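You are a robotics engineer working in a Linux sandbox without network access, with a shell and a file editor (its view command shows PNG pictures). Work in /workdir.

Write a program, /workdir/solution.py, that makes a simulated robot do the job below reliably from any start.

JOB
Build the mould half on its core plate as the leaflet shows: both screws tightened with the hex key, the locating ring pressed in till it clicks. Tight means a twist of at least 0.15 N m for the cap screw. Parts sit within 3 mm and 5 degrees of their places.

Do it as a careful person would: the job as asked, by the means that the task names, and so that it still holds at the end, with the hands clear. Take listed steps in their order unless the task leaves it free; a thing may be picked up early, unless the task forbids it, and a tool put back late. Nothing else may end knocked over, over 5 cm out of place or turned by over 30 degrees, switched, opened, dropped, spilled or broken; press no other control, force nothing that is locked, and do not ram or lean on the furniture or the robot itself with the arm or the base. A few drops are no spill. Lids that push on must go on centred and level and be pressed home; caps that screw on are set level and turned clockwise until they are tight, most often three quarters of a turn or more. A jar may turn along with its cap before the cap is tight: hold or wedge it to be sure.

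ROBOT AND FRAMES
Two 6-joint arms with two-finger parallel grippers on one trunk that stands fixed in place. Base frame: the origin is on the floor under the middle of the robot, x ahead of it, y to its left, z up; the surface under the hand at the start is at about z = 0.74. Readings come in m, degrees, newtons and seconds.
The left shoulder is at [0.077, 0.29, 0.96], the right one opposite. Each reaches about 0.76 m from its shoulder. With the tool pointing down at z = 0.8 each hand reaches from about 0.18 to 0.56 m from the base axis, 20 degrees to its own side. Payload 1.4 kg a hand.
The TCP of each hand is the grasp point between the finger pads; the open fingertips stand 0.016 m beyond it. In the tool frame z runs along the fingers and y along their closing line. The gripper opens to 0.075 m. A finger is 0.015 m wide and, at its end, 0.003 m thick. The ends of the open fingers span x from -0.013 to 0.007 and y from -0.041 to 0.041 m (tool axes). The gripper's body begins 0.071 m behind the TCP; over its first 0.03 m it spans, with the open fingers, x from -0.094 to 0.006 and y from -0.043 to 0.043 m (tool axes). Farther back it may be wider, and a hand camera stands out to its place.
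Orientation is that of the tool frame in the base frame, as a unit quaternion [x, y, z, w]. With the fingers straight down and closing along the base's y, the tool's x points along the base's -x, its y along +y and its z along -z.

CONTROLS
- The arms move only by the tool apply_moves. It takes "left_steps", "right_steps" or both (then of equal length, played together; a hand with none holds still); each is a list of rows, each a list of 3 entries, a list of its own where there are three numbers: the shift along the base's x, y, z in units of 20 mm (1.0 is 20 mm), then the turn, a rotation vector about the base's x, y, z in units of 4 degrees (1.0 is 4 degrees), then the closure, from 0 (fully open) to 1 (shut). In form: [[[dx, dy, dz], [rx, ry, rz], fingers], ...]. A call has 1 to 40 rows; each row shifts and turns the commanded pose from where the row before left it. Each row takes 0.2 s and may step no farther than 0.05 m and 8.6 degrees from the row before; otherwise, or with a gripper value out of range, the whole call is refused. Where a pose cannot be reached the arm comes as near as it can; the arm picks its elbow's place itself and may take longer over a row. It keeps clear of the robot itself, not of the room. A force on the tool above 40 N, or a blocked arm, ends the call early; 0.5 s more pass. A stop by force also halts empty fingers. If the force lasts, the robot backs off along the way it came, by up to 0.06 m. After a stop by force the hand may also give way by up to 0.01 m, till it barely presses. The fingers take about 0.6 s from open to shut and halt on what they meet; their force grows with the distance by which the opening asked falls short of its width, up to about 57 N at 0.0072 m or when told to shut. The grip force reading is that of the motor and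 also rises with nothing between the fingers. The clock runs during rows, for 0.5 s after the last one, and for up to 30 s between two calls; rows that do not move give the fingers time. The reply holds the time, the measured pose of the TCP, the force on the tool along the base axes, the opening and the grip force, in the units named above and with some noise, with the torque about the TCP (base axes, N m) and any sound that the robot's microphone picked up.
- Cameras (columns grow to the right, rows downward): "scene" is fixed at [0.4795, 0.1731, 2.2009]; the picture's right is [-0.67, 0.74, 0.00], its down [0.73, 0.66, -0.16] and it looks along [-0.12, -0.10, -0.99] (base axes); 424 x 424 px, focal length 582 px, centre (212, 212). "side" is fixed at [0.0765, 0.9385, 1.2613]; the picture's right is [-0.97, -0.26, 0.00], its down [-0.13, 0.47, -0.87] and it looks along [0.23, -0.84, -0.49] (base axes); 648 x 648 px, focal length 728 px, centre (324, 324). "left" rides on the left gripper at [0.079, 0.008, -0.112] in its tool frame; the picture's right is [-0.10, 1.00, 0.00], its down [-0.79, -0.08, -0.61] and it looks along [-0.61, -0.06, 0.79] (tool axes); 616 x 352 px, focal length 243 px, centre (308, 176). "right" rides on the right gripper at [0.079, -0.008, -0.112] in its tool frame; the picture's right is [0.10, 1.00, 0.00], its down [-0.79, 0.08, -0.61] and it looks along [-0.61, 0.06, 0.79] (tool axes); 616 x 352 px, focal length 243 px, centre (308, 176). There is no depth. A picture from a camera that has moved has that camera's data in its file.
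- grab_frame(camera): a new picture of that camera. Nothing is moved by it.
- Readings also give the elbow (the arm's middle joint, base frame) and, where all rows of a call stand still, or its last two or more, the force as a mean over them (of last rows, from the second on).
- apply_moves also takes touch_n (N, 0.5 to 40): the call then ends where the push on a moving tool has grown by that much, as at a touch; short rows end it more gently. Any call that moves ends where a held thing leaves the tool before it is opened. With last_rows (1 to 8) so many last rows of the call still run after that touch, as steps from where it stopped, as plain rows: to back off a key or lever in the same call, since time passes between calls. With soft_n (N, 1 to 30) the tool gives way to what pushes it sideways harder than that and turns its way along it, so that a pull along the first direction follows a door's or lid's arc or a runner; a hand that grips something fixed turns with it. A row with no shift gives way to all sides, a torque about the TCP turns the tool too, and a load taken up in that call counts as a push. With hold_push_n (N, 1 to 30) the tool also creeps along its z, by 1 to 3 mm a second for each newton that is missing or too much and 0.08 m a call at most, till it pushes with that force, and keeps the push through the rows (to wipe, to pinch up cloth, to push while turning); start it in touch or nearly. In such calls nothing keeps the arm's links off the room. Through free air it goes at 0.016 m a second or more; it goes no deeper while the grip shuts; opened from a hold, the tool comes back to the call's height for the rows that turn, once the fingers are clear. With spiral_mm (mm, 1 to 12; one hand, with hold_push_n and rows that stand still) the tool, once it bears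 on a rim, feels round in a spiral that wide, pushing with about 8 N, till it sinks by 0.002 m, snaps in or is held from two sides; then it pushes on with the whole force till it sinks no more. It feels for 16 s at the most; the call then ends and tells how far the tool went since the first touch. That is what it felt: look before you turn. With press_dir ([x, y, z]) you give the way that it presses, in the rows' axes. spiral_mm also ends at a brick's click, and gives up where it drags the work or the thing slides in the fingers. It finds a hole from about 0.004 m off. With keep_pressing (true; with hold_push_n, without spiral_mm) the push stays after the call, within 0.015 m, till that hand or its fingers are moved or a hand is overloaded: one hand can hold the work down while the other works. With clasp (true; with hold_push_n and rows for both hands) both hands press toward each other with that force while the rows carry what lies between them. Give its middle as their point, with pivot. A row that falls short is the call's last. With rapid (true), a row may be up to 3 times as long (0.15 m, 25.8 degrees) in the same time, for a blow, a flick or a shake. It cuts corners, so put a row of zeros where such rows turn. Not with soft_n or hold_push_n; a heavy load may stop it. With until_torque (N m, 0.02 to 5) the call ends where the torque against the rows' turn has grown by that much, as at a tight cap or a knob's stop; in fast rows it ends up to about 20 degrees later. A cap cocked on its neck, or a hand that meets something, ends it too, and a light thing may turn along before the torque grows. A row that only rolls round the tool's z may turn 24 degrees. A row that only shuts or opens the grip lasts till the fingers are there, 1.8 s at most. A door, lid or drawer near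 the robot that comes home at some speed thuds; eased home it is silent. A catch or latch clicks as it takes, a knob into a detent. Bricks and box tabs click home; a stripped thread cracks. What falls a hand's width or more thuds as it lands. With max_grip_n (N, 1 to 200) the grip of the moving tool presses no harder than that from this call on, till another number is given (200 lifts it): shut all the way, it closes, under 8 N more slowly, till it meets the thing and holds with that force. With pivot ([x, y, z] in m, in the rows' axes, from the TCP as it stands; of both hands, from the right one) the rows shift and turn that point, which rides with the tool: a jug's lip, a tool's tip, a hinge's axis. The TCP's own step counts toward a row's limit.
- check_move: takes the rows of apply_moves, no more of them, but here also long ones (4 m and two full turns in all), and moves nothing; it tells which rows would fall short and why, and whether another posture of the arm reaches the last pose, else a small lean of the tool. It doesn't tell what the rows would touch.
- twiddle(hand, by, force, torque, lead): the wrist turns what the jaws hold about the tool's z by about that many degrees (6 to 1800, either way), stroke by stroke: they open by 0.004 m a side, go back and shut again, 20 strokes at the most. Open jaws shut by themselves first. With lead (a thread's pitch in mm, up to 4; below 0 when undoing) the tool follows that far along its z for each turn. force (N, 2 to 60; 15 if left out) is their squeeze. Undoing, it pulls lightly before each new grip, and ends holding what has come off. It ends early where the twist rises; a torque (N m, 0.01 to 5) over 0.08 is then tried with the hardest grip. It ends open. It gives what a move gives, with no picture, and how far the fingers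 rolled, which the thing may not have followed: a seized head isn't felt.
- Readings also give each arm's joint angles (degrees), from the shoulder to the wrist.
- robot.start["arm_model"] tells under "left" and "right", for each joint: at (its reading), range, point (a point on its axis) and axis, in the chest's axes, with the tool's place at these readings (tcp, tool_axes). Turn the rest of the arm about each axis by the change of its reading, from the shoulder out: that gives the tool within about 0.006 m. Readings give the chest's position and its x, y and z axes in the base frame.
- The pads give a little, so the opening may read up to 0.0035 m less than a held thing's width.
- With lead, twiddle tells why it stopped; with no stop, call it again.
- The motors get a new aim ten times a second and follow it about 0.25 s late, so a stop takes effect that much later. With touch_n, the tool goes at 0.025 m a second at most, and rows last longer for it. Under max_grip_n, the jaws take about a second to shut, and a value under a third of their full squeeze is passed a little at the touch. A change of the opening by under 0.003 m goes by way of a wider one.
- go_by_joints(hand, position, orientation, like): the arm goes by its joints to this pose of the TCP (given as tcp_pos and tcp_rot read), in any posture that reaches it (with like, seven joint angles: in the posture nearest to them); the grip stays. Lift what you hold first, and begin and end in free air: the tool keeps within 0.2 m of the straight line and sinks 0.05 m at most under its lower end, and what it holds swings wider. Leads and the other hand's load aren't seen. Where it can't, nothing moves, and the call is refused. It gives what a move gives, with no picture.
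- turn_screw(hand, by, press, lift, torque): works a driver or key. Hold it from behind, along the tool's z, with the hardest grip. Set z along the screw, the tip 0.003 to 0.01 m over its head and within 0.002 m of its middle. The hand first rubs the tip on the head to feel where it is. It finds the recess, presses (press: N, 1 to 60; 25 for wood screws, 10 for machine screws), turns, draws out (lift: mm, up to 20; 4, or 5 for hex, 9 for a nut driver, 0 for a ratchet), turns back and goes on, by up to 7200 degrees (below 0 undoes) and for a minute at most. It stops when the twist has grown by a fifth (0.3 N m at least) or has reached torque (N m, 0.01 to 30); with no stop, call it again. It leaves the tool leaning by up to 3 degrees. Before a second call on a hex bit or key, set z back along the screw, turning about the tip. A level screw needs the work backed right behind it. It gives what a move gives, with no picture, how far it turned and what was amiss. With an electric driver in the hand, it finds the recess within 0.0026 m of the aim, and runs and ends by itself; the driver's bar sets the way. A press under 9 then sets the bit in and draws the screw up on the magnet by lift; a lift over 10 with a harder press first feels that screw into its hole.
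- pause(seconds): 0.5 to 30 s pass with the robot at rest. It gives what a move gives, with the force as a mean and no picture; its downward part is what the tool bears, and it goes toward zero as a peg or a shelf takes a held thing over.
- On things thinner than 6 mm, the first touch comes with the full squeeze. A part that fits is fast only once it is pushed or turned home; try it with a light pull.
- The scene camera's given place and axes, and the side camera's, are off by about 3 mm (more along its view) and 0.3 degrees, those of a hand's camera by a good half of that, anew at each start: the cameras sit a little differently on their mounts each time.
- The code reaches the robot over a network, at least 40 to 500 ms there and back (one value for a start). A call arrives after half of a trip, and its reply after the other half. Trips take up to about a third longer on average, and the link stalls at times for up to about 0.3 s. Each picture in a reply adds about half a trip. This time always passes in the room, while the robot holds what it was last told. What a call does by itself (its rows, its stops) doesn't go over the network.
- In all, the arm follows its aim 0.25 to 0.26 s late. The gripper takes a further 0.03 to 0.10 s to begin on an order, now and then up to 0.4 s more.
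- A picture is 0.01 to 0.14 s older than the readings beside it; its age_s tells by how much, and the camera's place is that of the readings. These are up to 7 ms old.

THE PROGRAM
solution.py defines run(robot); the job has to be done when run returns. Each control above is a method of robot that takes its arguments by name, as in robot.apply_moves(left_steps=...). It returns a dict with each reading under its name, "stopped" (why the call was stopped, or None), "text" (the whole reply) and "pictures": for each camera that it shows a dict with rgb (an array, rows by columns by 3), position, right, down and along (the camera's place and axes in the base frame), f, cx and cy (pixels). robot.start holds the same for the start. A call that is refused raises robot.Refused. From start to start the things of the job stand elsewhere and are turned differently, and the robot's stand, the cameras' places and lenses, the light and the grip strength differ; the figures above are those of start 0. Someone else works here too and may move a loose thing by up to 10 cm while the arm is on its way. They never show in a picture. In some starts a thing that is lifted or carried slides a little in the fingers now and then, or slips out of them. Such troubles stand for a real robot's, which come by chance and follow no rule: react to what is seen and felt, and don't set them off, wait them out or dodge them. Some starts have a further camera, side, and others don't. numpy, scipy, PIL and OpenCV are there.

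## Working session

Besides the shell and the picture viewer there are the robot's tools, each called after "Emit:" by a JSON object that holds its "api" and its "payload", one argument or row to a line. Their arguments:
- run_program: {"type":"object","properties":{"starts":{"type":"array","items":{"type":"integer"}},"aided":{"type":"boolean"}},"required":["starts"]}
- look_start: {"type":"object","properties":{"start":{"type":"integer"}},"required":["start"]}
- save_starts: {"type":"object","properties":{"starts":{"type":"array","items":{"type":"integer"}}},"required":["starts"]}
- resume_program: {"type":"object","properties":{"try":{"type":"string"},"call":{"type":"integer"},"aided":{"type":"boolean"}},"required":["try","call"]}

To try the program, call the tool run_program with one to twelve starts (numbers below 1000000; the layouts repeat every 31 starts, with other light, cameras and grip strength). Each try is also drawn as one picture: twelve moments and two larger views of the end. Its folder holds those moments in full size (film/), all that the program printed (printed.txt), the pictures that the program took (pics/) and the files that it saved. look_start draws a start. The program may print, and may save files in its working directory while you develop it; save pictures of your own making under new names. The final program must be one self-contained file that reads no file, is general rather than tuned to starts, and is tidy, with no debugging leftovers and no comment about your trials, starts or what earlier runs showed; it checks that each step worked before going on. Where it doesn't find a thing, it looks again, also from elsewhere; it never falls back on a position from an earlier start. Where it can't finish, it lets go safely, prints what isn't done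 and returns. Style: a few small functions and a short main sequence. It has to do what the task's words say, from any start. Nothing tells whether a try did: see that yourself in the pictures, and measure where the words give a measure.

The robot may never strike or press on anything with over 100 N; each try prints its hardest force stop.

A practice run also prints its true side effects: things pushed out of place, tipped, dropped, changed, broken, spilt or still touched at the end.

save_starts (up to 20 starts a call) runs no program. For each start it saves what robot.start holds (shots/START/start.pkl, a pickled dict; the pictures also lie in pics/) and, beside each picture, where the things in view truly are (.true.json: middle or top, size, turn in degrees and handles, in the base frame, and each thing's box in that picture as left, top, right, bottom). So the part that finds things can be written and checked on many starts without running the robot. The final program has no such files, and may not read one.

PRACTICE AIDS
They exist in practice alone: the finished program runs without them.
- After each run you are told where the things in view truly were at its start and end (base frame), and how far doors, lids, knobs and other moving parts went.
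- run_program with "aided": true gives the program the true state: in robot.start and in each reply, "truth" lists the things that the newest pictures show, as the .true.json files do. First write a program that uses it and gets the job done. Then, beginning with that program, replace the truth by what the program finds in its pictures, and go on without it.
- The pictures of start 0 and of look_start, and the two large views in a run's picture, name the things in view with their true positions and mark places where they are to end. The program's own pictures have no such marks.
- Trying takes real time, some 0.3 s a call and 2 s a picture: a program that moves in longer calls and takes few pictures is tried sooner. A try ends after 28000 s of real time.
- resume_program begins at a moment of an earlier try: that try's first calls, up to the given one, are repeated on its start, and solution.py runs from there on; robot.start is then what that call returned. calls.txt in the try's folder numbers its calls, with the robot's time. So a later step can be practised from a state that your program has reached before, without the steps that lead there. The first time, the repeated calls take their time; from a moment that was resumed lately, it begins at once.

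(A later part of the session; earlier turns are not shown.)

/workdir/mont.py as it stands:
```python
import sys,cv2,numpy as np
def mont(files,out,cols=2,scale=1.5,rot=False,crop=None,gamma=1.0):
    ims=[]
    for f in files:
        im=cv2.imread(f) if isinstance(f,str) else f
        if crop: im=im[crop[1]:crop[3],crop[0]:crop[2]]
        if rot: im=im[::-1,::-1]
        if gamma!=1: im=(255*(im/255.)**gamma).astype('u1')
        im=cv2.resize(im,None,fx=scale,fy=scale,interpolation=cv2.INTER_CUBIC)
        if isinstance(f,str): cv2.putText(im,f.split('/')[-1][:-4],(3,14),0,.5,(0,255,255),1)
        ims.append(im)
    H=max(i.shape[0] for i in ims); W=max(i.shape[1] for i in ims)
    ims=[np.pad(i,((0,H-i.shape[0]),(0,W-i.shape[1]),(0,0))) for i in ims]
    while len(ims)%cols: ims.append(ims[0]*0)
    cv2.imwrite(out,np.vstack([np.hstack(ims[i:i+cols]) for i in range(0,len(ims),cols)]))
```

```bash
cd /workdir && cat src/c_belief.py src/d_find.py
```

```text
# ---------------------------------------------------------------- what is believed

class Belief:
    """The joint covariance of all unknowns."""

    def __init__(self):
        self.unknowns, self.cov = [], np.zeros((0, 0))

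    def correct(self, jacobian, spread, step, gain):
        link = self.cov @ jacobian.T @ inv(spread)
        self.cov -= link @ (spread - inv(inv(spread) + gain)) @ link.T
        self.cov = (self.cov + self.cov.T) / 2
        steps = (link @ step).reshape(-1, 6)
        for unknown, numbers, pose in zip(self.unknowns, steps, twist(steps)):
            unknown.nudge(numbers, pose)


class Unknown:
    """Six estimated numbers."""

    def __init__(self, belief, sigma, value=0.0):
        self.belief, self.value = belief, np.zeros(6) + value
        self.slots = slice(len(belief.cov), len(belief.cov) + 6)
        belief.unknowns.append(self)
        belief.cov = np.pad(belief.cov, (0, 6))
        self.doubt(spread_of(sigma))

    def doubt(self, spread, keep=1.0):
        """Keeps so much of what is known and adds new uncertainty."""
        cov, keep = self.belief.cov, np.ones(6) * keep
        self.value *= keep
        cov[self.slots] *= keep[:, None]
        cov[:, self.slots] *= keep
        cov[self.slots, self.slots] += spread

    def nudge(self, numbers, _):
        self.value += numbers


class Frame(Unknown):
    """An estimated pose, relative to a parent or to the robot's base frame."""

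    def __init__(self, belief, sigma, local, parent=None):
        super().__init__(belief, sigma)
        self.local, self.parent = local, parent

    def nudge(self, _, pose):
        self.local = self.local @ pose

    @property
    def pose(self):
        return self.parent.pose @ self.local if self.parent else self.local

    def jacobian(self):
        matrix = self.parent.jacobian() if self.parent else np.zeros((6, len(self.belief.cov)))
        matrix[:, self.slots] = adjoint(self.pose)
        return matrix

    def relative_to(self, other):
        """How the unknowns move this frame, in its own axes, against another one."""
        return adjoint(inv(self.pose)) @ (self.jacobian() - (other.jacobian() if other else 0))

    def attach(self, parent):
        """Gives it another parent, where it is."""
        matrix, cov = self.relative_to(parent), self.belief.cov
        cov[self.slots] = matrix @ cov
        cov[:, self.slots] = cov @ matrix.T
        self.local, self.parent = inv(parent.pose) @ self.pose if parent else self.pose, parent

    def rebase(self, axes):
        """Gives it other axes, where it is."""
        matrix, cov = adjoint(inv(axes)), self.belief.cov
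        cov[self.slots] = matrix @ cov[self.slots]
        cov[:, self.slots] = cov[:, self.slots] @ matrix.T
        self.local = self.local @ axes

    def put(self, parent, local, spread):
        self.parent, self.local = parent, local
        self.doubt(spread, keep=0)


class Thing(Frame):
    """A thing of the job.

    Its holes are those in which it may stand; its mirages are far places where it was seen but could not be taken.
    """

    def __init__(self, belief, name, kind):
        super().__init__(belief, np.ones(6), np.eye(4))
        self.name, self.kind, self.shape = name, kind, kind.shape
        self.lost, self.fallen, self.fitted = True, False, False
        self.seen, self.match, self.holes, self.mirages = None, None, {}, []
        self.round = abs(self.shape.size[X] - self.shape.size[Y]) < 0.1
        self.flat = self.shape.size[X] > 8 * self.shape.top
        self.symmetries = turn(Z, np.arange(0, 360, 15 if self.round else 180))

    @property
    def known(self):
        return not self.lost and getattr(self.parent, 'known', True)

    @property
    def upright(self):
        return self.pose[Z, Z] > 0.9

    def lose(self):
        """It may have fallen anywhere near its last place."""
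        self.attach(None)
        self.lost = self.fallen = True

    def sits(self, base, seat, slack=2.5):
        """Whether it is in a seat, at most so far above its floor."""
        x, y, z = (self.local - seat)[:3, 3]
        return not self.lost and self.parent is base and np.hypot(x, y) < 2.5 and z < slack

    def resting(self, attitude):
        """Its pose on a level at the origin."""
        return shift(z=-carry(attitude, self.shape.corners)[:, Z].min()) @ attitude

    def rests(self, toppled):
        """The ways in which it may rest on a level; the things from the rack cannot stand."""
        attitudes = [np.eye(4), *(self.kind.falls if toppled else ())]
        return [self.resting(attitude) for attitude in attitudes[self.name in RACK_PLACES:]]


# ---------------------------------------------------------------- the arms' geometry

JOINT_AXES = Z, Y, Y, Y, X, Z
JOINT_STEPS = shift(), shift(20), shift(z=264), shift(-60, 0, 245), shift(z=74), shift()
JOINT_LOW, JOINT_HIGH = np.array([-125, -60, 14, -88, -88, -118]), np.array([125, 118, 170, 88, 88, 118])
WRIST_TO_TCP = shift(44.3, 0, 166.2)
OPENING = 75.0


def links(joints):
    """The poses of the six joints and of the tool, from the shoulder."""
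    poses = [np.eye(4)]
    for axis, step, angle in zip(JOINT_AXES, JOINT_STEPS, np.moveaxis(joints, -1, 0)):
        poses.append(poses[-1] @ step @ turn(axis, angle))
    return poses[1:] + [poses[-1] @ WRIST_TO_TCP]


def solve(pose):
    """The joint angles for tool poses given from the shoulder."""
    x, y, z = np.moveaxis((pose @ inv(WRIST_TO_TCP))[..., :3, 3], -1, 0)
    swing = np.arctan2(y, x)
    axes = turn(Z, -swing / RAD) @ pose
    pitch = np.arctan2(axes[..., X, Z], axes[..., Z, Z]) % (2 * np.pi)
    out, up = np.hypot(x, y) - 74 * np.sin(pitch) - 20, z - 74 * np.cos(pitch)
    upper, lower = 264, np.hypot(245, 60)
    bend = np.arccos(np.clip((out ** 2 + up ** 2 - upper ** 2 - lower ** 2) / (2 * upper * lower), -1, 1))
    lean = np.arctan2(out, up) - np.arctan2(lower * np.sin(bend), upper + lower * np.cos(bend))
    elbow = bend + np.arctan2(60, 245)
    wrist = -np.arcsin(np.clip(axes[..., Y, Z], -1, 1)), np.arctan2(axes[..., Y, X], axes[..., Y, Y])
    return np.stack([swing, lean, elbow, pitch - lean - elbow, *wrist], -1) / RAD


def screws(poses):
    """The twist that a degree of each joint gives."""
    return np.transpose([adjoint(pose)[:, 3 + axis] for pose, axis in zip(poses, JOINT_AXES)])


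def weight_torques(joints):
    """The torques of the arm's own weight, in N m."""
    poses = np.array(links(joints)[:6])
    places = poses[:, :3, 3]
    middles = (places + np.r_[places[1:], carry(poses[5], np.array([[0, 0, 140]]))]) / 2
    masses = np.array([0, 1.5, 1.0, 0.47, 0.4, 0.7])
    moments = np.cross([masses[i:] @ (middles[i:] - places[i]) for i in range(6)], [0, 0, -9.81e-3])
    return (moments * poses[range(6), :3, JOINT_AXES]).sum(1)


@functools.lru_cache(maxsize=None)
def gripper_shape(opening):
    """The fingers and the gripper's body in tool axes, with the edges that the hand's camera sees."""
    profile = [(16, -7.5, 2.7), (13.5, -9.5, 3.2), (4, -16, 5), (-8, -24, 7.7), (-25, -36, 13.8), (-55, -68, 25.5)]
    solids, marks = [], []
    for side in BOTH:
        rings = [[(x, side * (opening / 2 + y), z) for x, y in ((back, 0), (back, thick), (6, thick), (6, 0))]
                 for z, back, thick in profile]
        solids += [(np.vstack(rings[:4]), []), (np.vstack(rings[3:]), [])]
        marks += [line(a[2], b[2]) for a, b in zip(rings, rings[1:])]
        rear = [(x, side * (opening / 2 + y), z) for x, y, z in FINGER_REAR]
        marks += [line(a, b) for a, b in zip(rear, rear[1:])]
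    solids += [(box(100, max(opening + 52, 90), -101, -55, -44)[0], [])]
    return Shape(solids, marks)


FINGER_REAR = [(0, 0.6, 19), (-8, 1.2, 19), (-18, 2.3, 17), (-40, 2.3, -18)]


class Tool:
    """Where a gripper truly is: the joint readings with their estimated errors."""
    PLAY = np.array([0.11, 0.03, 0.03, 0.06, 0.06, 0.06])

    def __init__(self, belief, side):
        self.shoulder = shift(60, 300 * side, 960)
        self.base = Frame(belief, (20, 4, 3, 0.4, 0.6, 0.1), self.shoulder @ turn(Y, -0.8))
        self.offset = Unknown(belief, (1.2, 0.9, 0.9, 3.5, 2.2, 3))
        self.sag = Unknown(belief, (0.001, 0.03, 0.04, 0.15, 0.2, 0.2), (0, 0.04, 0.09, 0.35, 0.5, 0.3))
        self.play = Unknown(belief, self.PLAY)
        self.joints = self.torques = np.zeros(6)
        self.known = None, None

    def read(self, joints):
        keep = 0.9 * np.exp(-abs(joints - self.joints) / (0.5, 8, 8, 8, 2, 2))
        stretch = np.exp((22 - joints[2]) / 12) * np.array([0, 1, -2, 1, 0, 0]) * np.sqrt(1 - keep[2] ** 2)
        self.play.doubt(spread_of(self.PLAY * np.sqrt(1 - keep ** 2)) + np.outer(stretch, stretch), keep)
        self.joints, self.torques = joints, weight_torques(joints)

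    def anchor(self):
        """However wrong the angles are, the fingertips begin within some millimetres of where they are read."""
        jacobian, gain = adjoint(inv(self.pose)) @ self.jacobian(), np.diag([1, 1, 1, 0, 0, 0]) / 7 ** 2
        spread = jacobian @ self.base.belief.cov @ jacobian.T
        miss = gap(self.pose, self.shoulder @ links(self.joints)[-1])
        self.base.belief.correct(jacobian, spread, inv(inv(spread) + gain) @ gain @ miss, gain)

    def links(self):
        joints = self.joints + self.offset.value + self.sag.value * self.torques + self.play.value
        if not np.array_equal(joints, self.known[0]):
            self.known = joints, np.array(links(joints))
        return self.base.pose @ self.known[1]

    @property
    def pose(self):
        return self.links()[-1]

    def jacobian(self):
        matrix, twists = self.base.jacobian(), screws(self.links())
        matrix[:, self.offset.slots] = matrix[:, self.play.slots] = twists
        matrix[:, self.sag.slots] = twists * self.torques
        return matrix

    def errors(self, joints):
        return self.offset.value + self.sag.value * weight_torques(joints) + self.play.value

    def pose_at(self, joints):
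        return self.base.pose @ links(joints + self.errors(joints))[-1]

    def joints_for(self, poses):
        """The joint readings at which the tool truly has these poses, which lie near each other."""
        joints = solve(inv(self.base.pose) @ poses)
        return joints - self.errors(np.median(joints.reshape(-1, 6), 0) - self.offset.value)

# ---------------------------------------------------------------- finding things

def flat(points):
    return points[..., X] + 1j * points[..., Y]


def on_plane(picture, camera, pixels, height):
    """Where the rays through pixels meet a level, as x + iy."""
    slant = (pixels - picture.centre) / picture.focal
    rays = rotate(camera, np.c_[slant.real, slant.imag, np.ones(len(slant))])
    return flat(camera[:3, 3]) + flat(rays) * (height - camera[Z, 3]) / np.minimum(rays[:, Z], -1e-3)


def worth_searching(spots, camera, margin):
    """Which spots on the table lie within the arms' reach and are not seen at a grazing angle."""
    reach = np.minimum(abs(spots - 60 - 300j), abs(spots - 60 + 300j))
    steep = abs(spots - flat(camera[:3, 3])) < 1.3 * (camera[Z, 3] - TABLE) + margin
    return (reach < 750 + margin) & (spots.real > -150) & (steep | (camera[Z, 3] > TABLE + 550))


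def edge_pixels(picture, camera, blur, margin):
    """Pixels on clear edges over the table that no known thing explains, and their directions."""
    field, power = picture.field(blur).view('c8')[..., 0], picture.tensor[..., 2]
    rows, columns = np.nonzero((abs(field) > 0.35) & (power > picture.grain / 2))
    pixels, ways = columns + 1j * rows, np.exp(0.5j * np.angle(field[rows, columns]))
    beside = [map_coordinates(power, (p.imag, p.real), order=1) for p in (pixels + 1j * ways, pixels - 1j * ways)]
    spots = on_plane(picture, camera, pixels, TABLE)
    keep = (power[rows, columns] > np.maximum(*beside)) & worth_searching(spots, camera, margin)
    return pixels[keep], ways[keep]


def table_colour(picture, camera, places, last):
    """The colour of the table round some places on it; the last one if too little of it shows."""
    spots = np.resize(places or 450 + 1j * np.linspace(-400, 400, 9), 3000) + flat(RANDOM.normal(0, 70, (3000, 2)))
    colours = picture.colours(carry(inv(camera), shift(spots.real, spots.imag, TABLE)[spots.real > 170, :3, 3]))
    return np.quantile(colours, 0.7, axis=0) if len(colours) > 250 else last


def looks_like(picture, thing, pose):
    """Whether the colours at a pose, taken against the table's, are those of a thing; None if glare hides them."""
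    if thing.name in ('leaflet', 'rack'):
        return True
    colours = picture.colours(carry(pose, thing.shape.body), thing)
    colours = colours[colours.max(1) < 235] / picture.white
    if len(colours) < 15:
        return None if thing.kind.hue else True
    hue, saturation, value = cv2.cvtColor(colours.astype('f4')[None], cv2.COLOR_RGB2HSV)[0].T
    if thing.kind.hue:
        tinted = saturation > 0.4
        if tinted.mean() < 0.3:
            return None if np.median(value) > 1.1 else False
        return bool(abs(np.median((hue[tinted] - thing.kind.hue + 180) % 360) - 180) < 10)
    if thing.name in ('spacer block', 'cap screw'):
        around = picture.colours(carry(pose, 1.7 * thing.shape.edges[:200, :3] - 0.7 * thing.shape.corners.mean(0)))
        light = np.quantile(around / picture.white, 0.75) if thing.lost and len(around) and not thing.round else 1
        return bool(np.mean((value < 0.7 * light) & (saturation * value < 0.15)) > 0.5)
    if thing.name == 'ejector pin':
        return bool(np.mean(saturation * np.minimum(value, 0.5) < 0.15) > 0.5)
    return bool(np.mean((saturation < 0.3) & (value > 0.2)) > 0.5)


def lay_on_edges(picture, camera, anchors, size):
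    """Places and yaws that lay some level edge of a thing on some edge in the picture."""
    pixels, ways = edge_pixels(picture, camera, 2.0 if size > 100 else 1.0, size)
    some = RANDOM.permutation(np.repeat(np.arange(len(pixels)), int(2 + size / 6)))[:120000]
    anchors, pixels = RANDOM.choice(anchors, len(some)), pixels[some]
    spots, ahead = (on_plane(picture, camera, p, TABLE + anchors[:, Z])
                    for p in (pixels, pixels + ways[some] * RANDOM.choice(BOTH, len(some))))
    yaws = np.angle((ahead - spots) / flat(anchors[:, 3:]))
    return spots - np.exp(1j * yaws) * flat(anchors), yaws


def guesses(picture, camera, shape, rest, borne, count=10):
    """The likeliest poses of a shape that rests in a given way; borne tells where its middle may be."""
    edges = shape.facing(carry(inv(rest), np.array([[0, 40, 2000]]))[0], 1500)
    level = edges[abs(rotate(rest, edges[:, 3:6])[:, Z]) < 0.15]
    straight = abs(level[:, 3:6]).max(1) == 1
    level = level[straight] if straight.mean() > 0.15 else level
    spots, yaws = lay_on_edges(picture, camera, np.c_[carry(rest, level[:, :3]), rotate(rest, level[:, 3:6])],
                               shape.size.max())
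    middles = spots + np.exp(1j * yaws) * flat(carry(rest, shape.solids[0]).mean(0))
    sensible = worth_searching(spots, camera, shape.size.max() / 2) & borne(np.c_[middles.real, middles.imag])
    if shape is KINDS['leaflet'].shape:
        behind = ((flat(camera[:3, 3]) - spots) / np.exp(1j * yaws)).real / (camera[Z, 3] - TABLE)
        sensible &= (np.cos(yaws - np.angle(spots)) > 0.7) & (abs(spots) > 400) & (behind < 0.38)
    spots, yaws = spots[sensible], yaws[sensible]
    if not len(spots):
        return []
    rounds = ((level[:14], 2.0, len(spots) // 6 + 9, 0), (edges[:50], 2.0, 500, 0), (edges[:150], 2.0, 100, 4),
              (edges[:150], 1.3, 50, 2), (edges[:200], 1.0, 100, 0))
    for points, blur, keep, jitter in rounds:
        poses = shift(spots.real, spots.imag, TABLE) @ turn(Z, yaws / RAD) @ rest
        best = np.argsort(-picture.agreement(inv(camera) @ poses, points, blur))
        if keep <= 100:
            best = best[np.sort(np.unique(np.round(spots[best] / 5), return_index=True)[1])]
        spots, yaws, poses = spots[best[:keep]], yaws[best[:keep]], poses[best[:keep]]
        if jitter:
            noise = jitter * RANDOM.normal(size=(3, 8, len(spots))) * np.sign(np.arange(8))[:, None]
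            spots, yaws = (spots + noise[0] + 1j * noise[1]).ravel(), (yaws + noise[2] * 2 / shape.size.max()).ravel()
    return poses[~np.tril(abs(spots[:, None] - spots) < 12, -1).any(1)][:count]
```

```bash
cd /workdir && cat src/f_arm.py src/b_vision.py; cat build.py; cat dev.py src/dev.py x_main.py src/x_main.py 2>/dev/null
```

```text
# ---------------------------------------------------------------- moving an arm

class Arm:
    """One arm. Poses are true poses of the tool; joint angles are as the motors read them."""
    STIFFNESS = np.array([80, 80, 80, 40, 10, 10]) * RAD
    LAG = np.array([0.19, 0.36, 0.29, 0.22, 0.18, 0.22])
    ROCKING = np.outer((0.7, -0.6, 0.5, -0.42, 0.34, -0.27, 0.2, -0.13, 0, 0), (0.75, 1, -1.4, 1.5, 1.5, 1.5))

    def __init__(self, world, name, side):
        self.world, self.name, self.side = world, name, side
        self.tool = Tool(world.belief, side)
        self.mount = shift(79.1, 8 * side, -112.4) @ turn(Z, 90 + 5.6 * side) @ turn(X, -37.73)
        self.camera = Frame(world.belief, (2, 2, 2.5, 0.2, 0.2, 0.2), self.mount, self.tool)
        self.parking = solve(turn(Z, 75 * side) @ shift(270, 0, 50) @ turn(Y, 170))
        self.fingers = Thing(world.belief, 'fingers', Kind(gripper_shape(OPENING)))
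        self.fingers.put(self.tool, twist((0.25, 0, -2.33, 0, -0.25, 0)), spread_of(np.full(6, 0.02)))
        self.held, self.hold, self.closure, self.bias = None, None, 0.0, np.zeros(3)
        self.note(world.robot.start)
        self.tool.anchor()
        self.aim, self.lead = self.tool.joints, np.zeros(6)

    @property
    def other(self):
        return next(arm for arm in self.world.arms if arm is not self)

    @property
    def parked(self):
        return abs(self.aim - self.parking).max() < 3

    def note(self, reply):
        pose = shift(*np.multiply(reply[self.name + '_tcp_pos'], 1000) + self.bias)
        pose[:3, :3] = Rotation.from_quat(reply[self.name + '_tcp_rot']).as_matrix()
        self.tool.read(solve(inv(self.tool.shoulder) @ pose))
        self.opening, self.reply = 1000 * reply[self.name + '_gripper_width'], reply

    def note_camera(self, picture):
        """Takes the joint angles from a picture's data, and brings later readings in line with them."""
        pose = picture.told @ inv(self.mount)
        self.bias += 0.3 * (pose[:3, 3] - np.multiply(self.reply[self.name + '_tcp_pos'], 1000) - self.bias)
        self.tool.read(solve(inv(self.tool.shoulder) @ pose))

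    def bodies(self):
        """The shapes of the arm with their poses."""
        poses = self.tool.links()
        return [(gripper_shape(round(self.opening)), poses[-1])] + [(s, poses[i]) for i, s in LINK_SHAPES.items()]

    def rows(self, path, leading):
        """The rows for a path; leading, each joint is sent ahead by as much as its friction holds it back."""
        orders = [self.aim + self.lead]
        for joints, ahead in zip(path, np.resize(leading, len(path))):
            self.lead = ahead * np.clip(self.lead + 5 * (joints - self.aim), -self.LAG, self.LAG)
            self.aim = joints
            step = gap(links(orders[-1])[-1], links(joints + self.lead)[-1])
            pieces = int(max(norm(step[:3]) / 48, norm(step[3:]) / 8.4))
            orders += list(np.linspace(orders[-1], joints + self.lead, 2 + pieces + pieces // 2)[1:])
        poses = links(np.array(orders))[-1]
        shifts = np.diff(poses[:, :3, 3], axis=0) / 20
        turns = Rotation.from_matrix((poses[1:] @ inv(poses[:-1]))[:, :3, :3]).as_rotvec() / RAD / 4
        return [[a, b, self.closure] for a, b in zip(shifts.tolist(), turns.tolist())]

    def follow(self, path, leading=True, **options):
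        """Runs through joint angles, a row for each."""
        rows = self.rows(np.clip(path, JOINT_LOW - 1, JOINT_HIGH + 1), leading)
        for first in range(0, len(rows), 40):
            self.note(self.world.robot.apply_moves(**{self.name + '_steps': rows[first:first + 40]}, **options))
            self.world.sounds += str(self.reply.get('heard', ''))
            log('  HEARD', self.reply['heard']) if 'heard' in self.reply else 0
            cramped = "the robot's body" in self.reply['text']
            if self.reply['stopped'] or cramped:
                self.aim, self.lead = self.tool.joints, np.zeros(6)
            if self.held and (self.opening < self.hold.width - 7 or 'left the tool' in self.reply['text']):
                thing, self.held = self.held, None
                thing.lose()
                log('  SLIP', thing.pose[:3, 3], self.reply['stopped'])
                raise Trouble(f'the {thing.name} slipped out of the fingers')
            if self.reply['stopped']:
                raise Stopped(f"the {self.name} arm was {self.reply['stopped']}")
            if cramped:
                self.world.beam = shift(4) @ self.world.beam
                raise Moved(f"the {self.name} arm needs more room from the robot's body")

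    def settle(self, path):
        """Follows a path in free air and rocks the joints at its end, so that friction leaves them on their aim.

        What is then missing counts as sag after a long way, and mostly as scatter after a short one.
        """
        start = self.aim
        self.follow(np.vstack([path, path[-1] + self.ROCKING]), leading=False)
        way, miss = norm(gap(links(self.aim)[-1], links(np.array([start, self.tool.joints]))[-1]), axis=1)
        self.aim = self.aim + (self.tool.joints - self.aim) * min(1, max(0.4 + way / 100, miss / 7))

    def relax(self):
        """Takes all push off the tool."""
        self.follow([self.tool.joints], leading=False)

    def grip(self, opening):
        self.closure = float(np.clip(1 - opening / OPENING, 0, 1))
        self.follow([self.aim] * 3, leading=False)

    def strain(self, poses):
        read = solve(inv(self.tool.base.pose) @ poses) - self.tool.offset.value
        return np.maximum(strain(read), np.minimum(strain(solve(inv(self.tool.shoulder) @ poses)), 40))

    def price(self, poses, terrain, opening=OPENING):
        """How bad each pose is for this arm; 1000 or more where it cannot be taken."""
        total = self.strain(poses)
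        fine = total < 1000
        total[fine] += terrain.cost(poses[fine], hand_points(round(opening), self.side))
        return total

    def points(self):
        """Points on the hand and on what it holds, in tool axes."""
        points = hand_points(round(self.opening), self.side)
        return np.vstack([points, carry(self.held.local, self.held.shape.edges[:200, :3])]) if self.held else points

    def swept(self, path):
        """Points on the whole arm as it goes through joint angles."""
        poses = self.tool.base.pose @ np.array(links(path + self.tool.errors(path[-1])))
        parts = [carry(poses[-1], self.points()[::3])] + [carry(poses[i], points) for i, points in LINK_POINTS.items()]
        return np.concatenate(parts, 1).reshape(-1, 3)

    def route(self, goal):
        """A clear path to given joint angles, high over the table unless it is short."""
        terrain, points = self.world.terrain(), self.points()
        ends = np.array([self.tool.pose_at(self.aim), self.tool.pose_at(goal)])
        dangling = bool(self.held and not (self.held.upright and self.held.seen is not False))
        clearance = carry(ends, points)[..., Z].min(1) - TABLE - 40 * dangling
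        ways, options = [[self.aim, goal]] if norm((ends[1] - ends[0])[:2, 3]) < 30 else [], []
        for level, shrink in ((115, 1), (140, 1), (180, 1), (140, 0.85), (200, 0.85), (260, 0.7), (300, 1)):
            vias = inv(self.tool.base.pose) @ shift(z=np.maximum(level - clearance, 0) * [[0.3], [0.6], [1]]) @ ends
            vias[2, :, :2, 3] *= shrink
            vias = np.clip(solve(vias) - self.tool.errors(goal), JOINT_LOW + (2, 2, 8, 1, 2, 2), JOINT_HIGH - 1)
            ways.append([self.aim, *vias[:, 0], *vias[::-1, 1], goal])
        for corners in ways:
            poses = shift(z=-6) @ self.tool.base.pose @ links(glide(corners, 10) + self.tool.errors(goal))[-1]
            away = norm((poses[:, None] - ends)[..., :3, 3], axis=2).min(1) > 8
            options.append((terrain.cost(poses[away], points).sum() + 2 * len(options), corners))
            if options[-1][0] < 8:
                break
        price, corners = min(options, key=lambda option: option[0])
        log('  route', len(options), price) if price > 500 else None
        if price >= 4000:
            raise Trouble(f'the {self.name} arm finds no clear way')
        return glide(corners, 30 if self.held else 42)

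    def travel(self, pose, settle=False):
        """Goes to a pose through free air, with the other arm out of the way."""
        self.other.park()
        path = self.route(self.tool.joints_for(pose))
        if settle:
            self.settle(path)
        else:
            self.follow(np.vstack([path, path[-1]]), leading=False)
            miss = self.tool.joints - self.aim
            self.aim = self.aim + miss - np.clip(miss, -0.8, 0.8)

    def straight(self, pose, pace):
        """The path along a straight line to a pose."""
        steps = np.outer((0.75, 0.5, 0.25, 0), gap(pose, self.tool.pose_at(self.aim)))
        return glide([self.aim] + [self.tool.joints_for(via) for via in pose @ twist(steps)], pace)

    def rise(self, height, pace=8):
        self.follow(self.straight(shift(z=height) @ self.tool.pose_at(self.aim), pace))

    def draw_clear(self):
        """Rises till the hand and what it holds are above all that stands near them."""
        points, terrain = carry(self.tool.pose, self.points()), self.world.terrain()
        depth = (terrain.height(points, 2) + 12 - points[:, Z]).max()
        if depth > 0:
            self.relax()
            self.rise(min(depth, 100) + 6, 5)

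    def lower(self, pose):
        """Goes straight down to a pose and makes up for the joints' lag."""
        self.follow(self.straight(pose, 4))
        for _ in range(3):
            height = (self.tool.pose - pose)[Z, 3]
            if height < -2 or 0.8 < height < 5:
                self.follow([self.aim + self.tool.joints_for(pose) - self.tool.joints])

    def pressing(self, joints, point, force):
        """The aim at which the soft joints, held at these angles, press a point down with so many newtons."""
        poses = self.tool.base.pose @ np.array(links(joints + self.tool.errors(joints)))
        twists = adjoint(shift(*-point)) @ screws(poses)
        return joints - force * twists[Z] / RAD / 1000 / self.STIFFNESS

    def park(self):
        if not self.parked:
            self.follow(self.route(self.parking), leading=False)


# ---------------------------------------------------------------- pictures

class Picture:
    """A camera's picture. Pixels are complex numbers; poses are given in the camera's axes."""

    def __init__(self, data):
        self.rgb = np.asarray(data['rgb'])
        self.focal, self.centre = data['f'], complex(data['cx'] - 0.5, data['cy'] - 0.5)
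        self.told = shift(*np.multiply(data['position'], 1000))
        axes = np.transpose([data['right'], data['down'], data['along']])
        self.told[:3, :3] = Rotation.from_matrix(axes).as_matrix()
        image = cv2.GaussianBlur(self.rgb.astype('f4'), (0, 0), 0.5)
        self.slopes = [cv2.Scharr(image, -1, 1 - i, i, scale=1 / 32) for i in (0, 1)]
        across, down = self.slopes
        xx, yy, xy = (cv2.transform(p, np.ones((1, 3))) for p in (across * across, down * down, across * down))
        self.tensor = cv2.merge([xx - yy, 2 * xy, xx + yy])
        self.grain = 3 + 4 * float(np.quantile(self.tensor[::4, ::4, 2], 0.4))
        self.white = np.full(3, 150.0)
        self.fields, self.blockers, self.unexplained = {}, [], np.ones(self.rgb.shape[:2], 'u1')

    def pixels(self, points):
        return self.centre + (points[..., X] + 1j * points[..., Y]) * (self.focal / np.maximum(points[..., Z], 1))

    def inside(self, pixels, border=3):
        down, across = np.divide(self.rgb.shape[:2], 2)
        return (abs(pixels.real - across) < across - border) & (abs(pixels.imag - down) < down - border)

    def trace(self, pose, edges):
        """The pixels of edge points, and their ways in pixels per mm."""
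        points = carry(pose, edges[:, :3])
        pixels = self.pixels(points)
        return pixels, self.pixels(points + rotate(pose, edges[:, 3:6])) - pixels

    def field(self, blur):
        """Each pixel's doubled edge direction, long on clear edges that stand out from those around."""
        if blur not in self.fields:
            tensor = cv2.GaussianBlur(self.tensor, (0, 0), blur)
            field = tensor[..., :2] / -(tensor[..., 2:] + self.grain / blur)
            self.fields[blur] = (field - 0.7 * cv2.blur(field, (17, 17))) * self.unexplained[..., None]
        return self.fields[blur]

    def cover(self, shape, pose, only_edges=False):
        """Leaves what a known shape covers, or only its edges, out of further searches."""
        if only_edges:
            for pixel in self.trace(pose, shape.facing(inv(pose)[:3, 3], 4000))[0]:
                cv2.circle(self.unexplained, (round(pixel.real), round(pixel.imag)), 1, 0, -1)
        for corners in [] if only_edges else shape.solids:
            points = carry(pose, corners)
            if points[:, Z].max() > 30:
                pixels = self.pixels(np.maximum(points, (-np.inf, -np.inf, 10)))
                hull = cv2.convexHull(np.c_[pixels.real, pixels.imag].round().astype('i4'))
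                cv2.fillConvexPoly(self.unexplained, hull, 0)
        for field in self.fields.values():
            field[self.unexplained == 0] = 0

    def colours(self, points, skip=None):
        """The colours at those of the points that are in view."""
        pixels = self.pixels(points[self.unblocked(points, skip)]).round()
        return self.rgb[pixels.imag.astype(int), pixels.real.astype(int)].astype('f4')

    def agreement(self, poses, edges, blur):
        """How well the picture's edges run along the given ones, for each pose."""
        scores = []
        for some in np.array_split(poses.astype('f4'), 1 + len(poses) * len(edges) // 30000):
            pixels, ways = self.trace(some, edges.astype('f4'))
            seen = sample(self.field(blur), pixels, cv2.INTER_NEAREST).view('c8')[..., 0]
            scores.append((seen * ways.conj() / (ways + 1e-9)).real.mean(-1))
        return np.concatenate(scores)

    def unblocked(self, points, skip=None):
        """Which points are in view, hidden by nothing that is known."""
        pixels = self.pixels(points)
        free = self.inside(pixels) & (points[:, Z] > 20)
        for owner, shape, back, margin, frame in self.blockers:
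            near = free & (pixels.real > frame[0]) & (pixels.real < frame[1])
            near &= (pixels.imag > frame[2]) & (pixels.imag < frame[3])
            if owner is not skip and near.any():
                free[near] = ~shape.hides(back[:3, 3], carry(back, points[near]), margin)
        return free

    def block(self, owner, shape, pose, margin):
        pixels = self.pixels(carry(pose, shape.corners))
        frame = pixels.real.min() - 9, pixels.real.max() + 9, pixels.imag.min() - 9, pixels.imag.max() + 9
        self.blockers.append((owner, shape, inv(pose), margin, frame))

    def outline(self, shape, pose, skip=None, count=900):
        """The visible edge points of a shape, and their share of those that face the camera."""
        edges = shape.facing(inv(pose)[:3, 3], count)
        free = self.unblocked(carry(pose, edges[:, :3]), skip)
        return edges[free], free.sum() / max(len(free), 1)

    def nearest_edges(self, pixels, normals, reach):
        """How far along each normal an edge lies, and how clear it is (0 to 1)."""
        steps = np.arange(-reach - 0.5, reach + 0.6, 0.5)
        across, down = (sample(s, pixels[:, None] + normals[:, None] * steps, cv2.INTER_CUBIC) for s in self.slopes)
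        cos, sin = normals.real[:, None, None].astype('f4'), normals.imag[:, None, None].astype('f4')
        slopes = across * cos + down * sin, down * cos - across * sin
        steep, askew = (np.sqrt(np.einsum('ijk,ijk->ij', s, s)) for s in slopes)
        before, here, after = steep[:, :-2], steep[:, 1:-1], steep[:, 2:]
        peaks = (here >= before) & (here > after) & (here > 1.8 * askew[:, 1:-1])
        best = np.arange(len(pixels)), (peaks * np.sqrt(here) * np.exp(-(steps[1:-1] / reach) ** 2)).argmax(1)
        before, here, after, found = before[best], here[best], after[best], peaks[best]
        between = found * 0.25 * (before - after) / np.minimum(before - 2 * here + after, -1e-6)
        return steps[best[1] + 1] + between, found * here ** 2 / (here ** 2 + self.grain)

    def leverage(self, pose, edges):
        """Edge pixels, normals, pixels per mm along them, and how a twist moves them along the normals."""
        pixels, ways = self.trace(pose, edges)
        normals = 1j * ways / (abs(ways) + 1e-9)
        outward = ((pixels - self.centre) * normals.conj()).real / self.focal
        depth = carry(pose, edges[:, :3])[:, Z:]
        pull = (np.c_[normals.real, normals.imag, -outward] * self.focal / depth) @ pose[:3, :3]
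        return pixels, normals, abs(ways), np.c_[pull, np.cross(edges[:, :3], pull) * RAD]

    def search(self, pose, edges, spread):
        """The twist, among those likely under a covariance, that best lays the edges on the picture's."""
        root = np.linalg.cholesky(spread)
        doubt = np.quantile(norm(self.leverage(pose, edges)[3] @ root, axis=1), 0.8)
        best, scale = np.zeros((1, 6)), 1.5
        while doubt * scale > 1.2:
            count = int(np.clip(8 * (doubt * scale) ** 2, 120, 2500))
            tries = np.r_[best, np.resize(best, (count, 6)) + scale * RANDOM.normal(size=(count, 6)) @ root.T]
            score = self.agreement(pose @ twist(tries), edges, 2.0 if doubt * scale > 6 else 1.0)
            score -= 0.002 * ((tries @ inv(root).T) ** 2).sum(1)
            best, scale = tries[np.argsort(-score)[:max(3, count // 60)]], scale * 0.55
        return best[0]

    def match(self, shape, pose, spread, skip=None):
        """Fits a shape near a pose of a given covariance; None if too little of it is in view."""
        edges, share = self.outline(shape, pose, skip)
        if len(edges) < 25:
            return None
        step, prior = self.search(pose, edges[:130], spread), inv(spread)
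        if norm(step) > 3:
            edges, share = self.outline(shape, pose @ twist(step), skip)
            if len(edges) < 25:
                return None
        for reach in (3.5, 2.5, 1.5, 1.5):
            pixels, normals, length, lever = self.leverage(pose @ twist(step), edges)
            offsets, clear = self.nearest_edges(pixels, normals, reach)
            change = np.zeros(6)
            for _ in range(3):
                miss = offsets - lever @ change
                weight = 1.5 * clear * np.minimum(length, 1.5) / (1 + (3 * miss / reach) ** 2) ** 2
                gain = lever.T * weight @ lever
                change = np.linalg.solve(gain + prior, lever.T @ (weight * offsets) - prior @ step)
            step = step + change
        support = np.average(clear * (abs(miss) < 0.8), weights=length)
        return Match(step, gain, support, share, step @ prior @ step)


def sample(image, pixels, method):
    return cv2.remap(image, pixels.real.astype('f4'), pixels.imag.astype('f4'), method)


Match = collections.namedtuple('Match', 'step gain support share surprise')


import sys,glob,time,re
src='\n\n\n'.join(open(f).read().strip('\n') for f in sorted(glob.glob('/workdir/src/[a-y]_*.py'))).rstrip()+'\n'
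open('/workdir/lib.py','w').write(src+'\n\ndef log(*a): print(*a)\n')
open('/workdir/bak/%s.py'%time.strftime('%d%H%M%S'),'w').write(src)
if sys.argv[1:]==['final']:
    open('/workdir/solution.py','w').write(re.sub(r'(?m)^ *log\(.*\n','',src))
elif len(sys.argv)>1:
    open('/workdir/solution.py','w').write(src+''.join('\n\n'+open(f).read() for f in sys.argv[1:]))
import pickle, sys, time, traceback, os
np.set_printoptions(precision=2, suppress=True, linewidth=200)
cv2.setNumThreads(1)
class Rec:
    """dev: records all calls"""
    def __init__(s, robot):
        s.r = robot; s.start = robot.start if 'scene' in robot.start['pictures'] else {**robot.pause(seconds=0.5), 'pictures': robot.grab_frame(camera='scene')['pictures']}; s.Refused = robot.Refused; s.f = open('rec.pkl', 'wb'); s.n = 0; s.truth = robot.start.get('truth')
        pickle.dump(('start', {}, s.start), s.f)
    def __getattr__(s, name):
        def call(**kw):
            out = getattr(s.r, name)(**kw); s.n += 1
            pickle.dump((name, kw, out), s.f); s.f.flush()
            if out.get('truth'): s.truth = out['truth']
            if s.n > CAP[0]: raise KeyboardInterrupt
            return out
        return call
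def devrun(main):
    look = World.look
    def noted(w, arm=None, *a, **k):
        p = look(w, arm, *a, **k); cam = arm.camera if arm else w.overhead
        with open('views.pkl', 'ab') as f:
            pickle.dump((REC[0].n, arm and arm.name, arm and (arm.opening, inv(cam.pose) @ arm.tool.pose), cam.pose, [(t.name, inv(cam.pose) @ t.pose, bool(arm and t is arm.held), t.seen, t.match and t.match[2:], getattr(t.parent, 'name', None)) for t in w.known()]), f)
        return p
    World.look = noted
    def run(robot):
        keep = sys.stdout; sys.stdout = open('out.txt', 'w', buffering=1); t = time.time(); r = REC[0] = Rec(robot)
        try: main(r)
        except BaseException: traceback.print_exc(file=sys.stdout)
        print('END calls', r.n, 'real %.0f cpu %.0f' % (time.time() - t, time.process_time()))
        sys.stdout = keep
    return run
REC = [None]; CAP = [2200]
def log(*a):
    print('[%d]' % (REC[0].n if REC[0] else 0), *a)
def save_state(w, step):
    U = w.belief.unknowns; ref = lambda p: None if p is None else ('tool', [a.tool for a in w.arms].index(p)) if isinstance(p, Tool) else ('u', U.index(p))
    d = dict(step=step, cov=w.belief.cov, spots=w.spots, arms=[{k: getattr(a, k) for k in ('aim', 'closure', 'bias')} | dict(held=ref(a.held), hold=a.hold and tuple(a.hold)) for a in w.arms],
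             U=[{k: (ref(v) if k == 'parent' else {ref(b): s for b, s in v.items()} if k == 'holes' else v) for k, v in vars(u).items() if k in ('value', 'local', 'parent', 'lost', 'fallen', 'fitted', 'holes')} for u in U])
    pickle.dump(d, open('state_%02d_%d.pkl' % (step, REC[0].n), 'wb'))
def load_state(w, d):
    U = w.belief.unknowns; de = lambda r: r and (w.arms[r[1]].tool if r[0] == 'tool' else U[r[1]])
    w.belief.cov, w.spots = d['cov'], d['spots']
    for u, s in zip(U, d['U']): vars(u).update({k: (de(v) if k == 'parent' else {de(b): x for b, x in v.items()} if k == 'holes' else v) for k, v in s.items()})
    for a, s in zip(w.arms, d['arms']): vars(a).update(s); a.held = de(a.held); a.hold = a.hold and Grip(*a.hold)
STATE = None
_persist = persist; STEP = [0]
def persist(w, *a):
    STEP[0] += 1
    if STATE and STEP[0] <= STATE['step']:
        if STEP[0] == 1: load_state(w, STATE)
        return True
    log('=== STEP', STEP[0], a[0].__name__, a[1] if len(a) > 1 and isinstance(a[1], str) else '', 't=%.0f' % max(x.reply['time'] for x in w.arms))
    ok = _persist(w, *a); save_state(w, STEP[0]); return ok
run = devrun(run)
```

```bash
cd /workdir && python - <<'E'
import cv2,numpy as np
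d='runs/031_start170/pics/'
names='027 029 032 034 037 039 042 044 047 051 055 058 061 063 066 068 074 077'.split()
ims=[]
for n in names:
    im=cv2.imread(d+n+'_right.png'); cv2.putText(im,n,(5,25),0,0.8,(0,255,255),2); ims.append(cv2.resize(im,(520,297)))
cv2.imwrite('v/a.png',np.vstack([np.hstack(ims[i:i+3]) for i in range(0,18,3)]))
E
cat x_cap.py; cat rp.py | head -40; cat sv.py | head -30
```

```text
CAP[0]=70
import os; os.environ['OPENBLAS_NUM_THREADS']='1'
import lib; from lib import *; import pickle,json,time,sys,glob
from mont import mont
np.set_printoptions(precision=2,suppress=True,linewidth=190,legacy='1.25'); cv2.setNumThreads(1)
def load(run):
    f=open(glob.glob(f'/workdir/runs/{run}/rec.pkl')[0],'rb')
    while True:
        try: yield pickle.load(f)
        except Exception: return
def draw(pic,items,k=2,g=.7,n=3000):
    im=cv2.resize((255*(pic.rgb[...,::-1]/255.)**g).astype('u1'),None,fx=k,fy=k,interpolation=cv2.INTER_CUBIC)
    for o,sh,M in items:
        E,_=pic.outline(sh,M,o,n)
        for u in (pic.trace(M,E)[0]+.5+.5j)*k: im[int(u.imag),int(u.real)]=(0,255,0)
    return im
def drawall(w,pic,cam,k=2): return draw(pic,[(t,t.shape,inv(cam.pose)@t.pose) for t in w.known()],k)
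def truthT(t): return shift(t['centre'][0]*1e3,t['centre'][1]*1e3,t['foot_top_z'][0]*1e3)@turn(Z,t['yaw'])
class Fake:
    def __init__(s,start): s.start=s.cur=start
    def grab_frame(s,camera): return s.cur
def replay(run):
    L=load(run); r=Fake(next(L)[2]); w=World(r); arms={a.name:a for a in w.arms}
    for n,kw,o in L:
        if n=='grab_frame': r.cur=o; yield w,arms.get(kw['camera'])
        else:
            for a in w.arms:
                if a.name+'_steps' in kw: a.note(o); a.aim=a.tool.joints
def crop(p,sh,M,size=330,over=True,g=.6,pad=1.25):
    u=p.pixels(carry(M,sh.corners)); c=complex(u.real.max()+u.real.min(),u.imag.max()+u.imag.min())/2; k=size/(pad*max(np.ptp(u.real),np.ptp(u.imag)))
    im=cv2.warpAffine((255*(p.rgb[...,::-1]/255.)**g).astype('u1'),np.array([[k,0,size/2-k*c.real],[0,k,size/2-k*c.imag]]),(size,size),flags=cv2.INTER_CUBIC)
    if over:
        for v in (p.trace(M,p.outline(sh,M,None,3000)[0])[0]-c)*k+size/2*(1+1j): cv2.circle(im,(round(v.real),round(v.imag)),0,(0,255,0),-1)
    return im
def pics(run,want=None):
    return {i:next(iter(o['pictures'].values())) for i,(n,kw,o) in enumerate(load(run)) if n=='grab_frame' and (want is None or i in want)}
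def views(run):
    f=open(glob.glob(f'/workdir/runs/{run}/views.pkl')[0],'rb')
    while True:
        try: yield pickle.load(f)
        except Exception: return
"""sv.py run:n ... : the nearest earlier view of each, whole, with beliefs"""
from rp import *
ims=[]; raw='-raw' in sys.argv; top='-top' in sys.argv
for a in sys.argv[1:]:
    if ':' not in a: continue
    run,n=a.split(':'); v=[v for v in views(run) if v[0]<=int(n)][-1]; p=blocked(pics(run,[v[0]])[v[0]],v); k=4 if top else 2
    im=draw(p,[] if raw else [(j,KINDS[t[0]].shape,t[1]) for j,t in enumerate(v[4])],k)
    if top: im=im[:200*k,208*k:408*k].copy()
    cv2.putText(im,f'{run[9:]}:{v[0]}',(5,35),0,1.2,(0,255,255),2); ims.append(im)
mont(ims,'v/a.png',min(len(ims),3 if top else 2),.65 if len(ims)>1 else 1)
```

View /workdir/v/a.png

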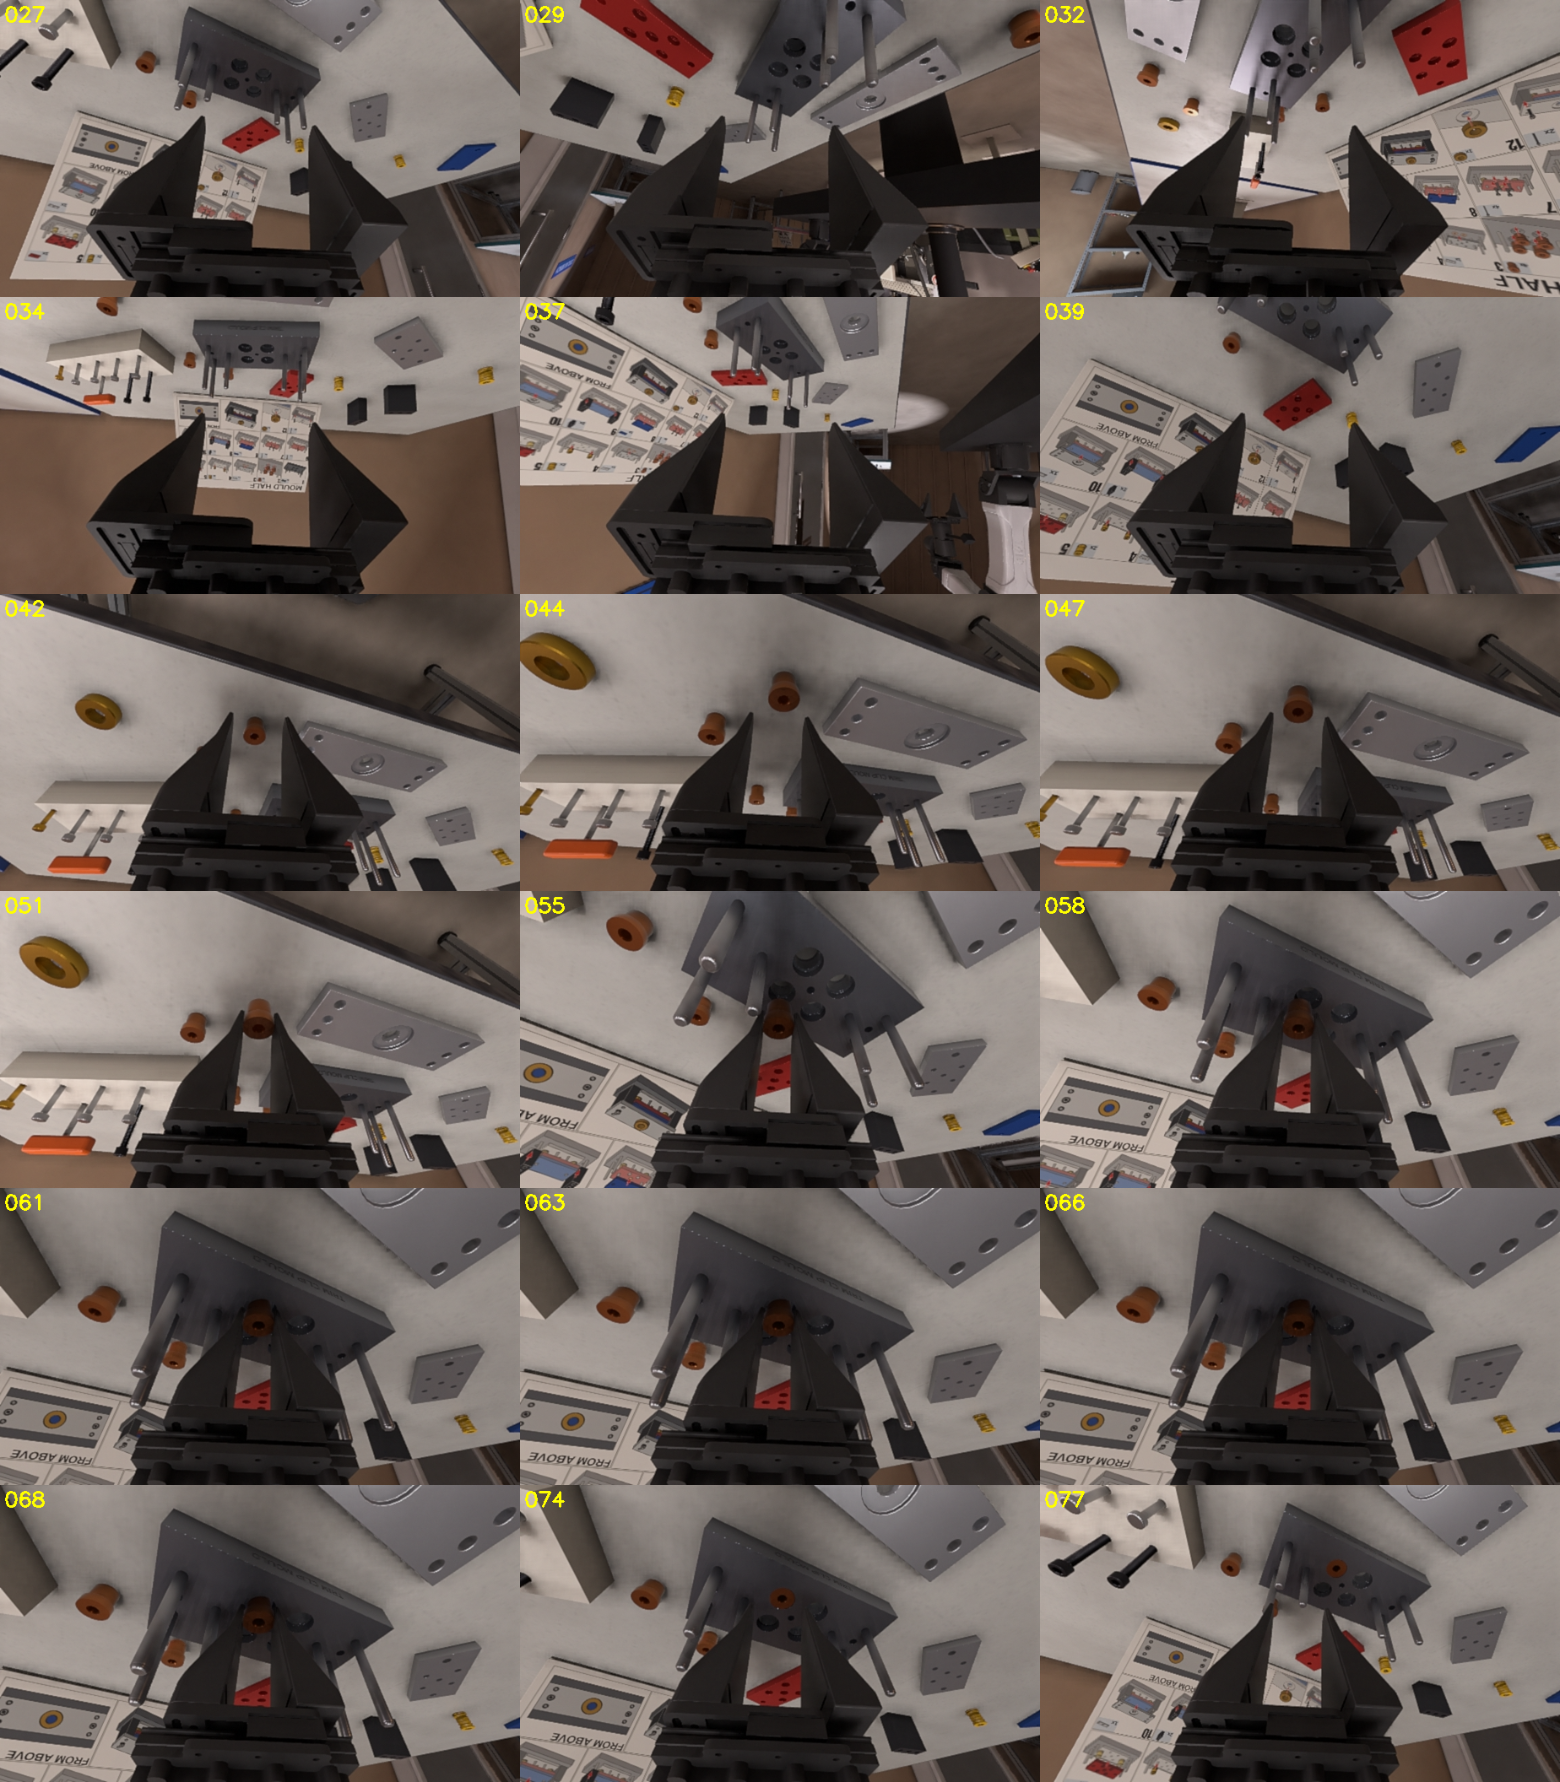

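```bash
cd /workdir && cp solution.py final_031.py && cp -r src src_031 && echo 'CAP[0]=100' > x_cap.py && python build.py dev.py x_cap.py x_main.py
```

```text
(no output)
```

Emit:
{"api": "run_program", "payload": {
  "starts": [170],
  "aided": true
}}

```text
start 170: the program ran to its end; ended at 192 s after 101 calls; force stops 0; side effects: none; picture: runs/032_start170/film.png
truly, at the start (base frame, m): core plate middle [0.463, -0.093, 0.787], turned -85.0 degrees; support plate middle [0.444, 0.148, 0.745], turned 55.0 degrees; pin retainer middle [0.605, -0.014, 0.746], turned -17.0 degrees; ejector plate middle [0.414, 0.456, 0.744], turned -139.0 degrees; clamp plate middle [0.344, -0.098, 0.746], turned -91.0 degrees; core insert middle [0.335, -0.238, 0.751], turned -53.0 degrees; ejector pin middle [0.473, -0.284, 0.78], turned -72.0 degrees; core insert middle [0.554, -0.15, 0.751], turned 44.0 degrees; ejector pin middle [0.486, -0.327, 0.78], turned -72.0 degrees; core insert middle [0.392, -0.283, 0.751], turned -98.0 degrees; ejector pin middle [0.5, -0.37, 0.78], turned -72.0 degrees; core insert middle [0.515, -0.217, 0.751], turned -26.0 degrees; ejector pin middle [0.513, -0.413, 0.78], turned -72.0 degrees; sprue puller middle [0.527, -0.456, 0.774], turned -72.0 degrees; return spring middle [0.567, 0.086, 0.753], turned -73.0 degrees; spacer block middle [0.586, 0.233, 0.771], turned -167.0 degrees
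truly, at the end (base frame, m): core plate middle [0.463, -0.093, 0.787], turned -85.0 degrees; support plate middle [0.444, 0.148, 0.745], turned 55.0 degrees; pin retainer middle [0.605, -0.014, 0.746], turned -17.0 degrees; ejector plate middle [0.414, 0.456, 0.744], turned -139.0 degrees; clamp plate middle [0.344, -0.098, 0.746], turned -91.0 degrees; core insert middle [0.48, -0.109, 0.752], turned -19.0 degrees; ejector pin middle [0.473, -0.284, 0.78], turned -72.0 degrees; core insert middle [0.477, -0.075, 0.752], turned 120.0 degrees; ejector pin middle [0.486, -0.327, 0.78], turned -72.0 degrees; core insert middle [0.448, -0.111, 0.752], turned -10.0 degrees; ejector pin middle [0.5, -0.37, 0.78], turned -72.0 degrees; core insert middle [0.515, -0.217, 0.751], turned -26.0 degrees; ejector pin middle [0.513, -0.413, 0.78], turned -72.0 degrees; sprue puller middle [0.527, -0.456, 0.774], turned -72.0 degrees; return spring middle [0.567, 0.086, 0.753], turned -73.0 degrees; spacer block middle [0.586, 0.233, 0.771], turned -167.0 degrees
```

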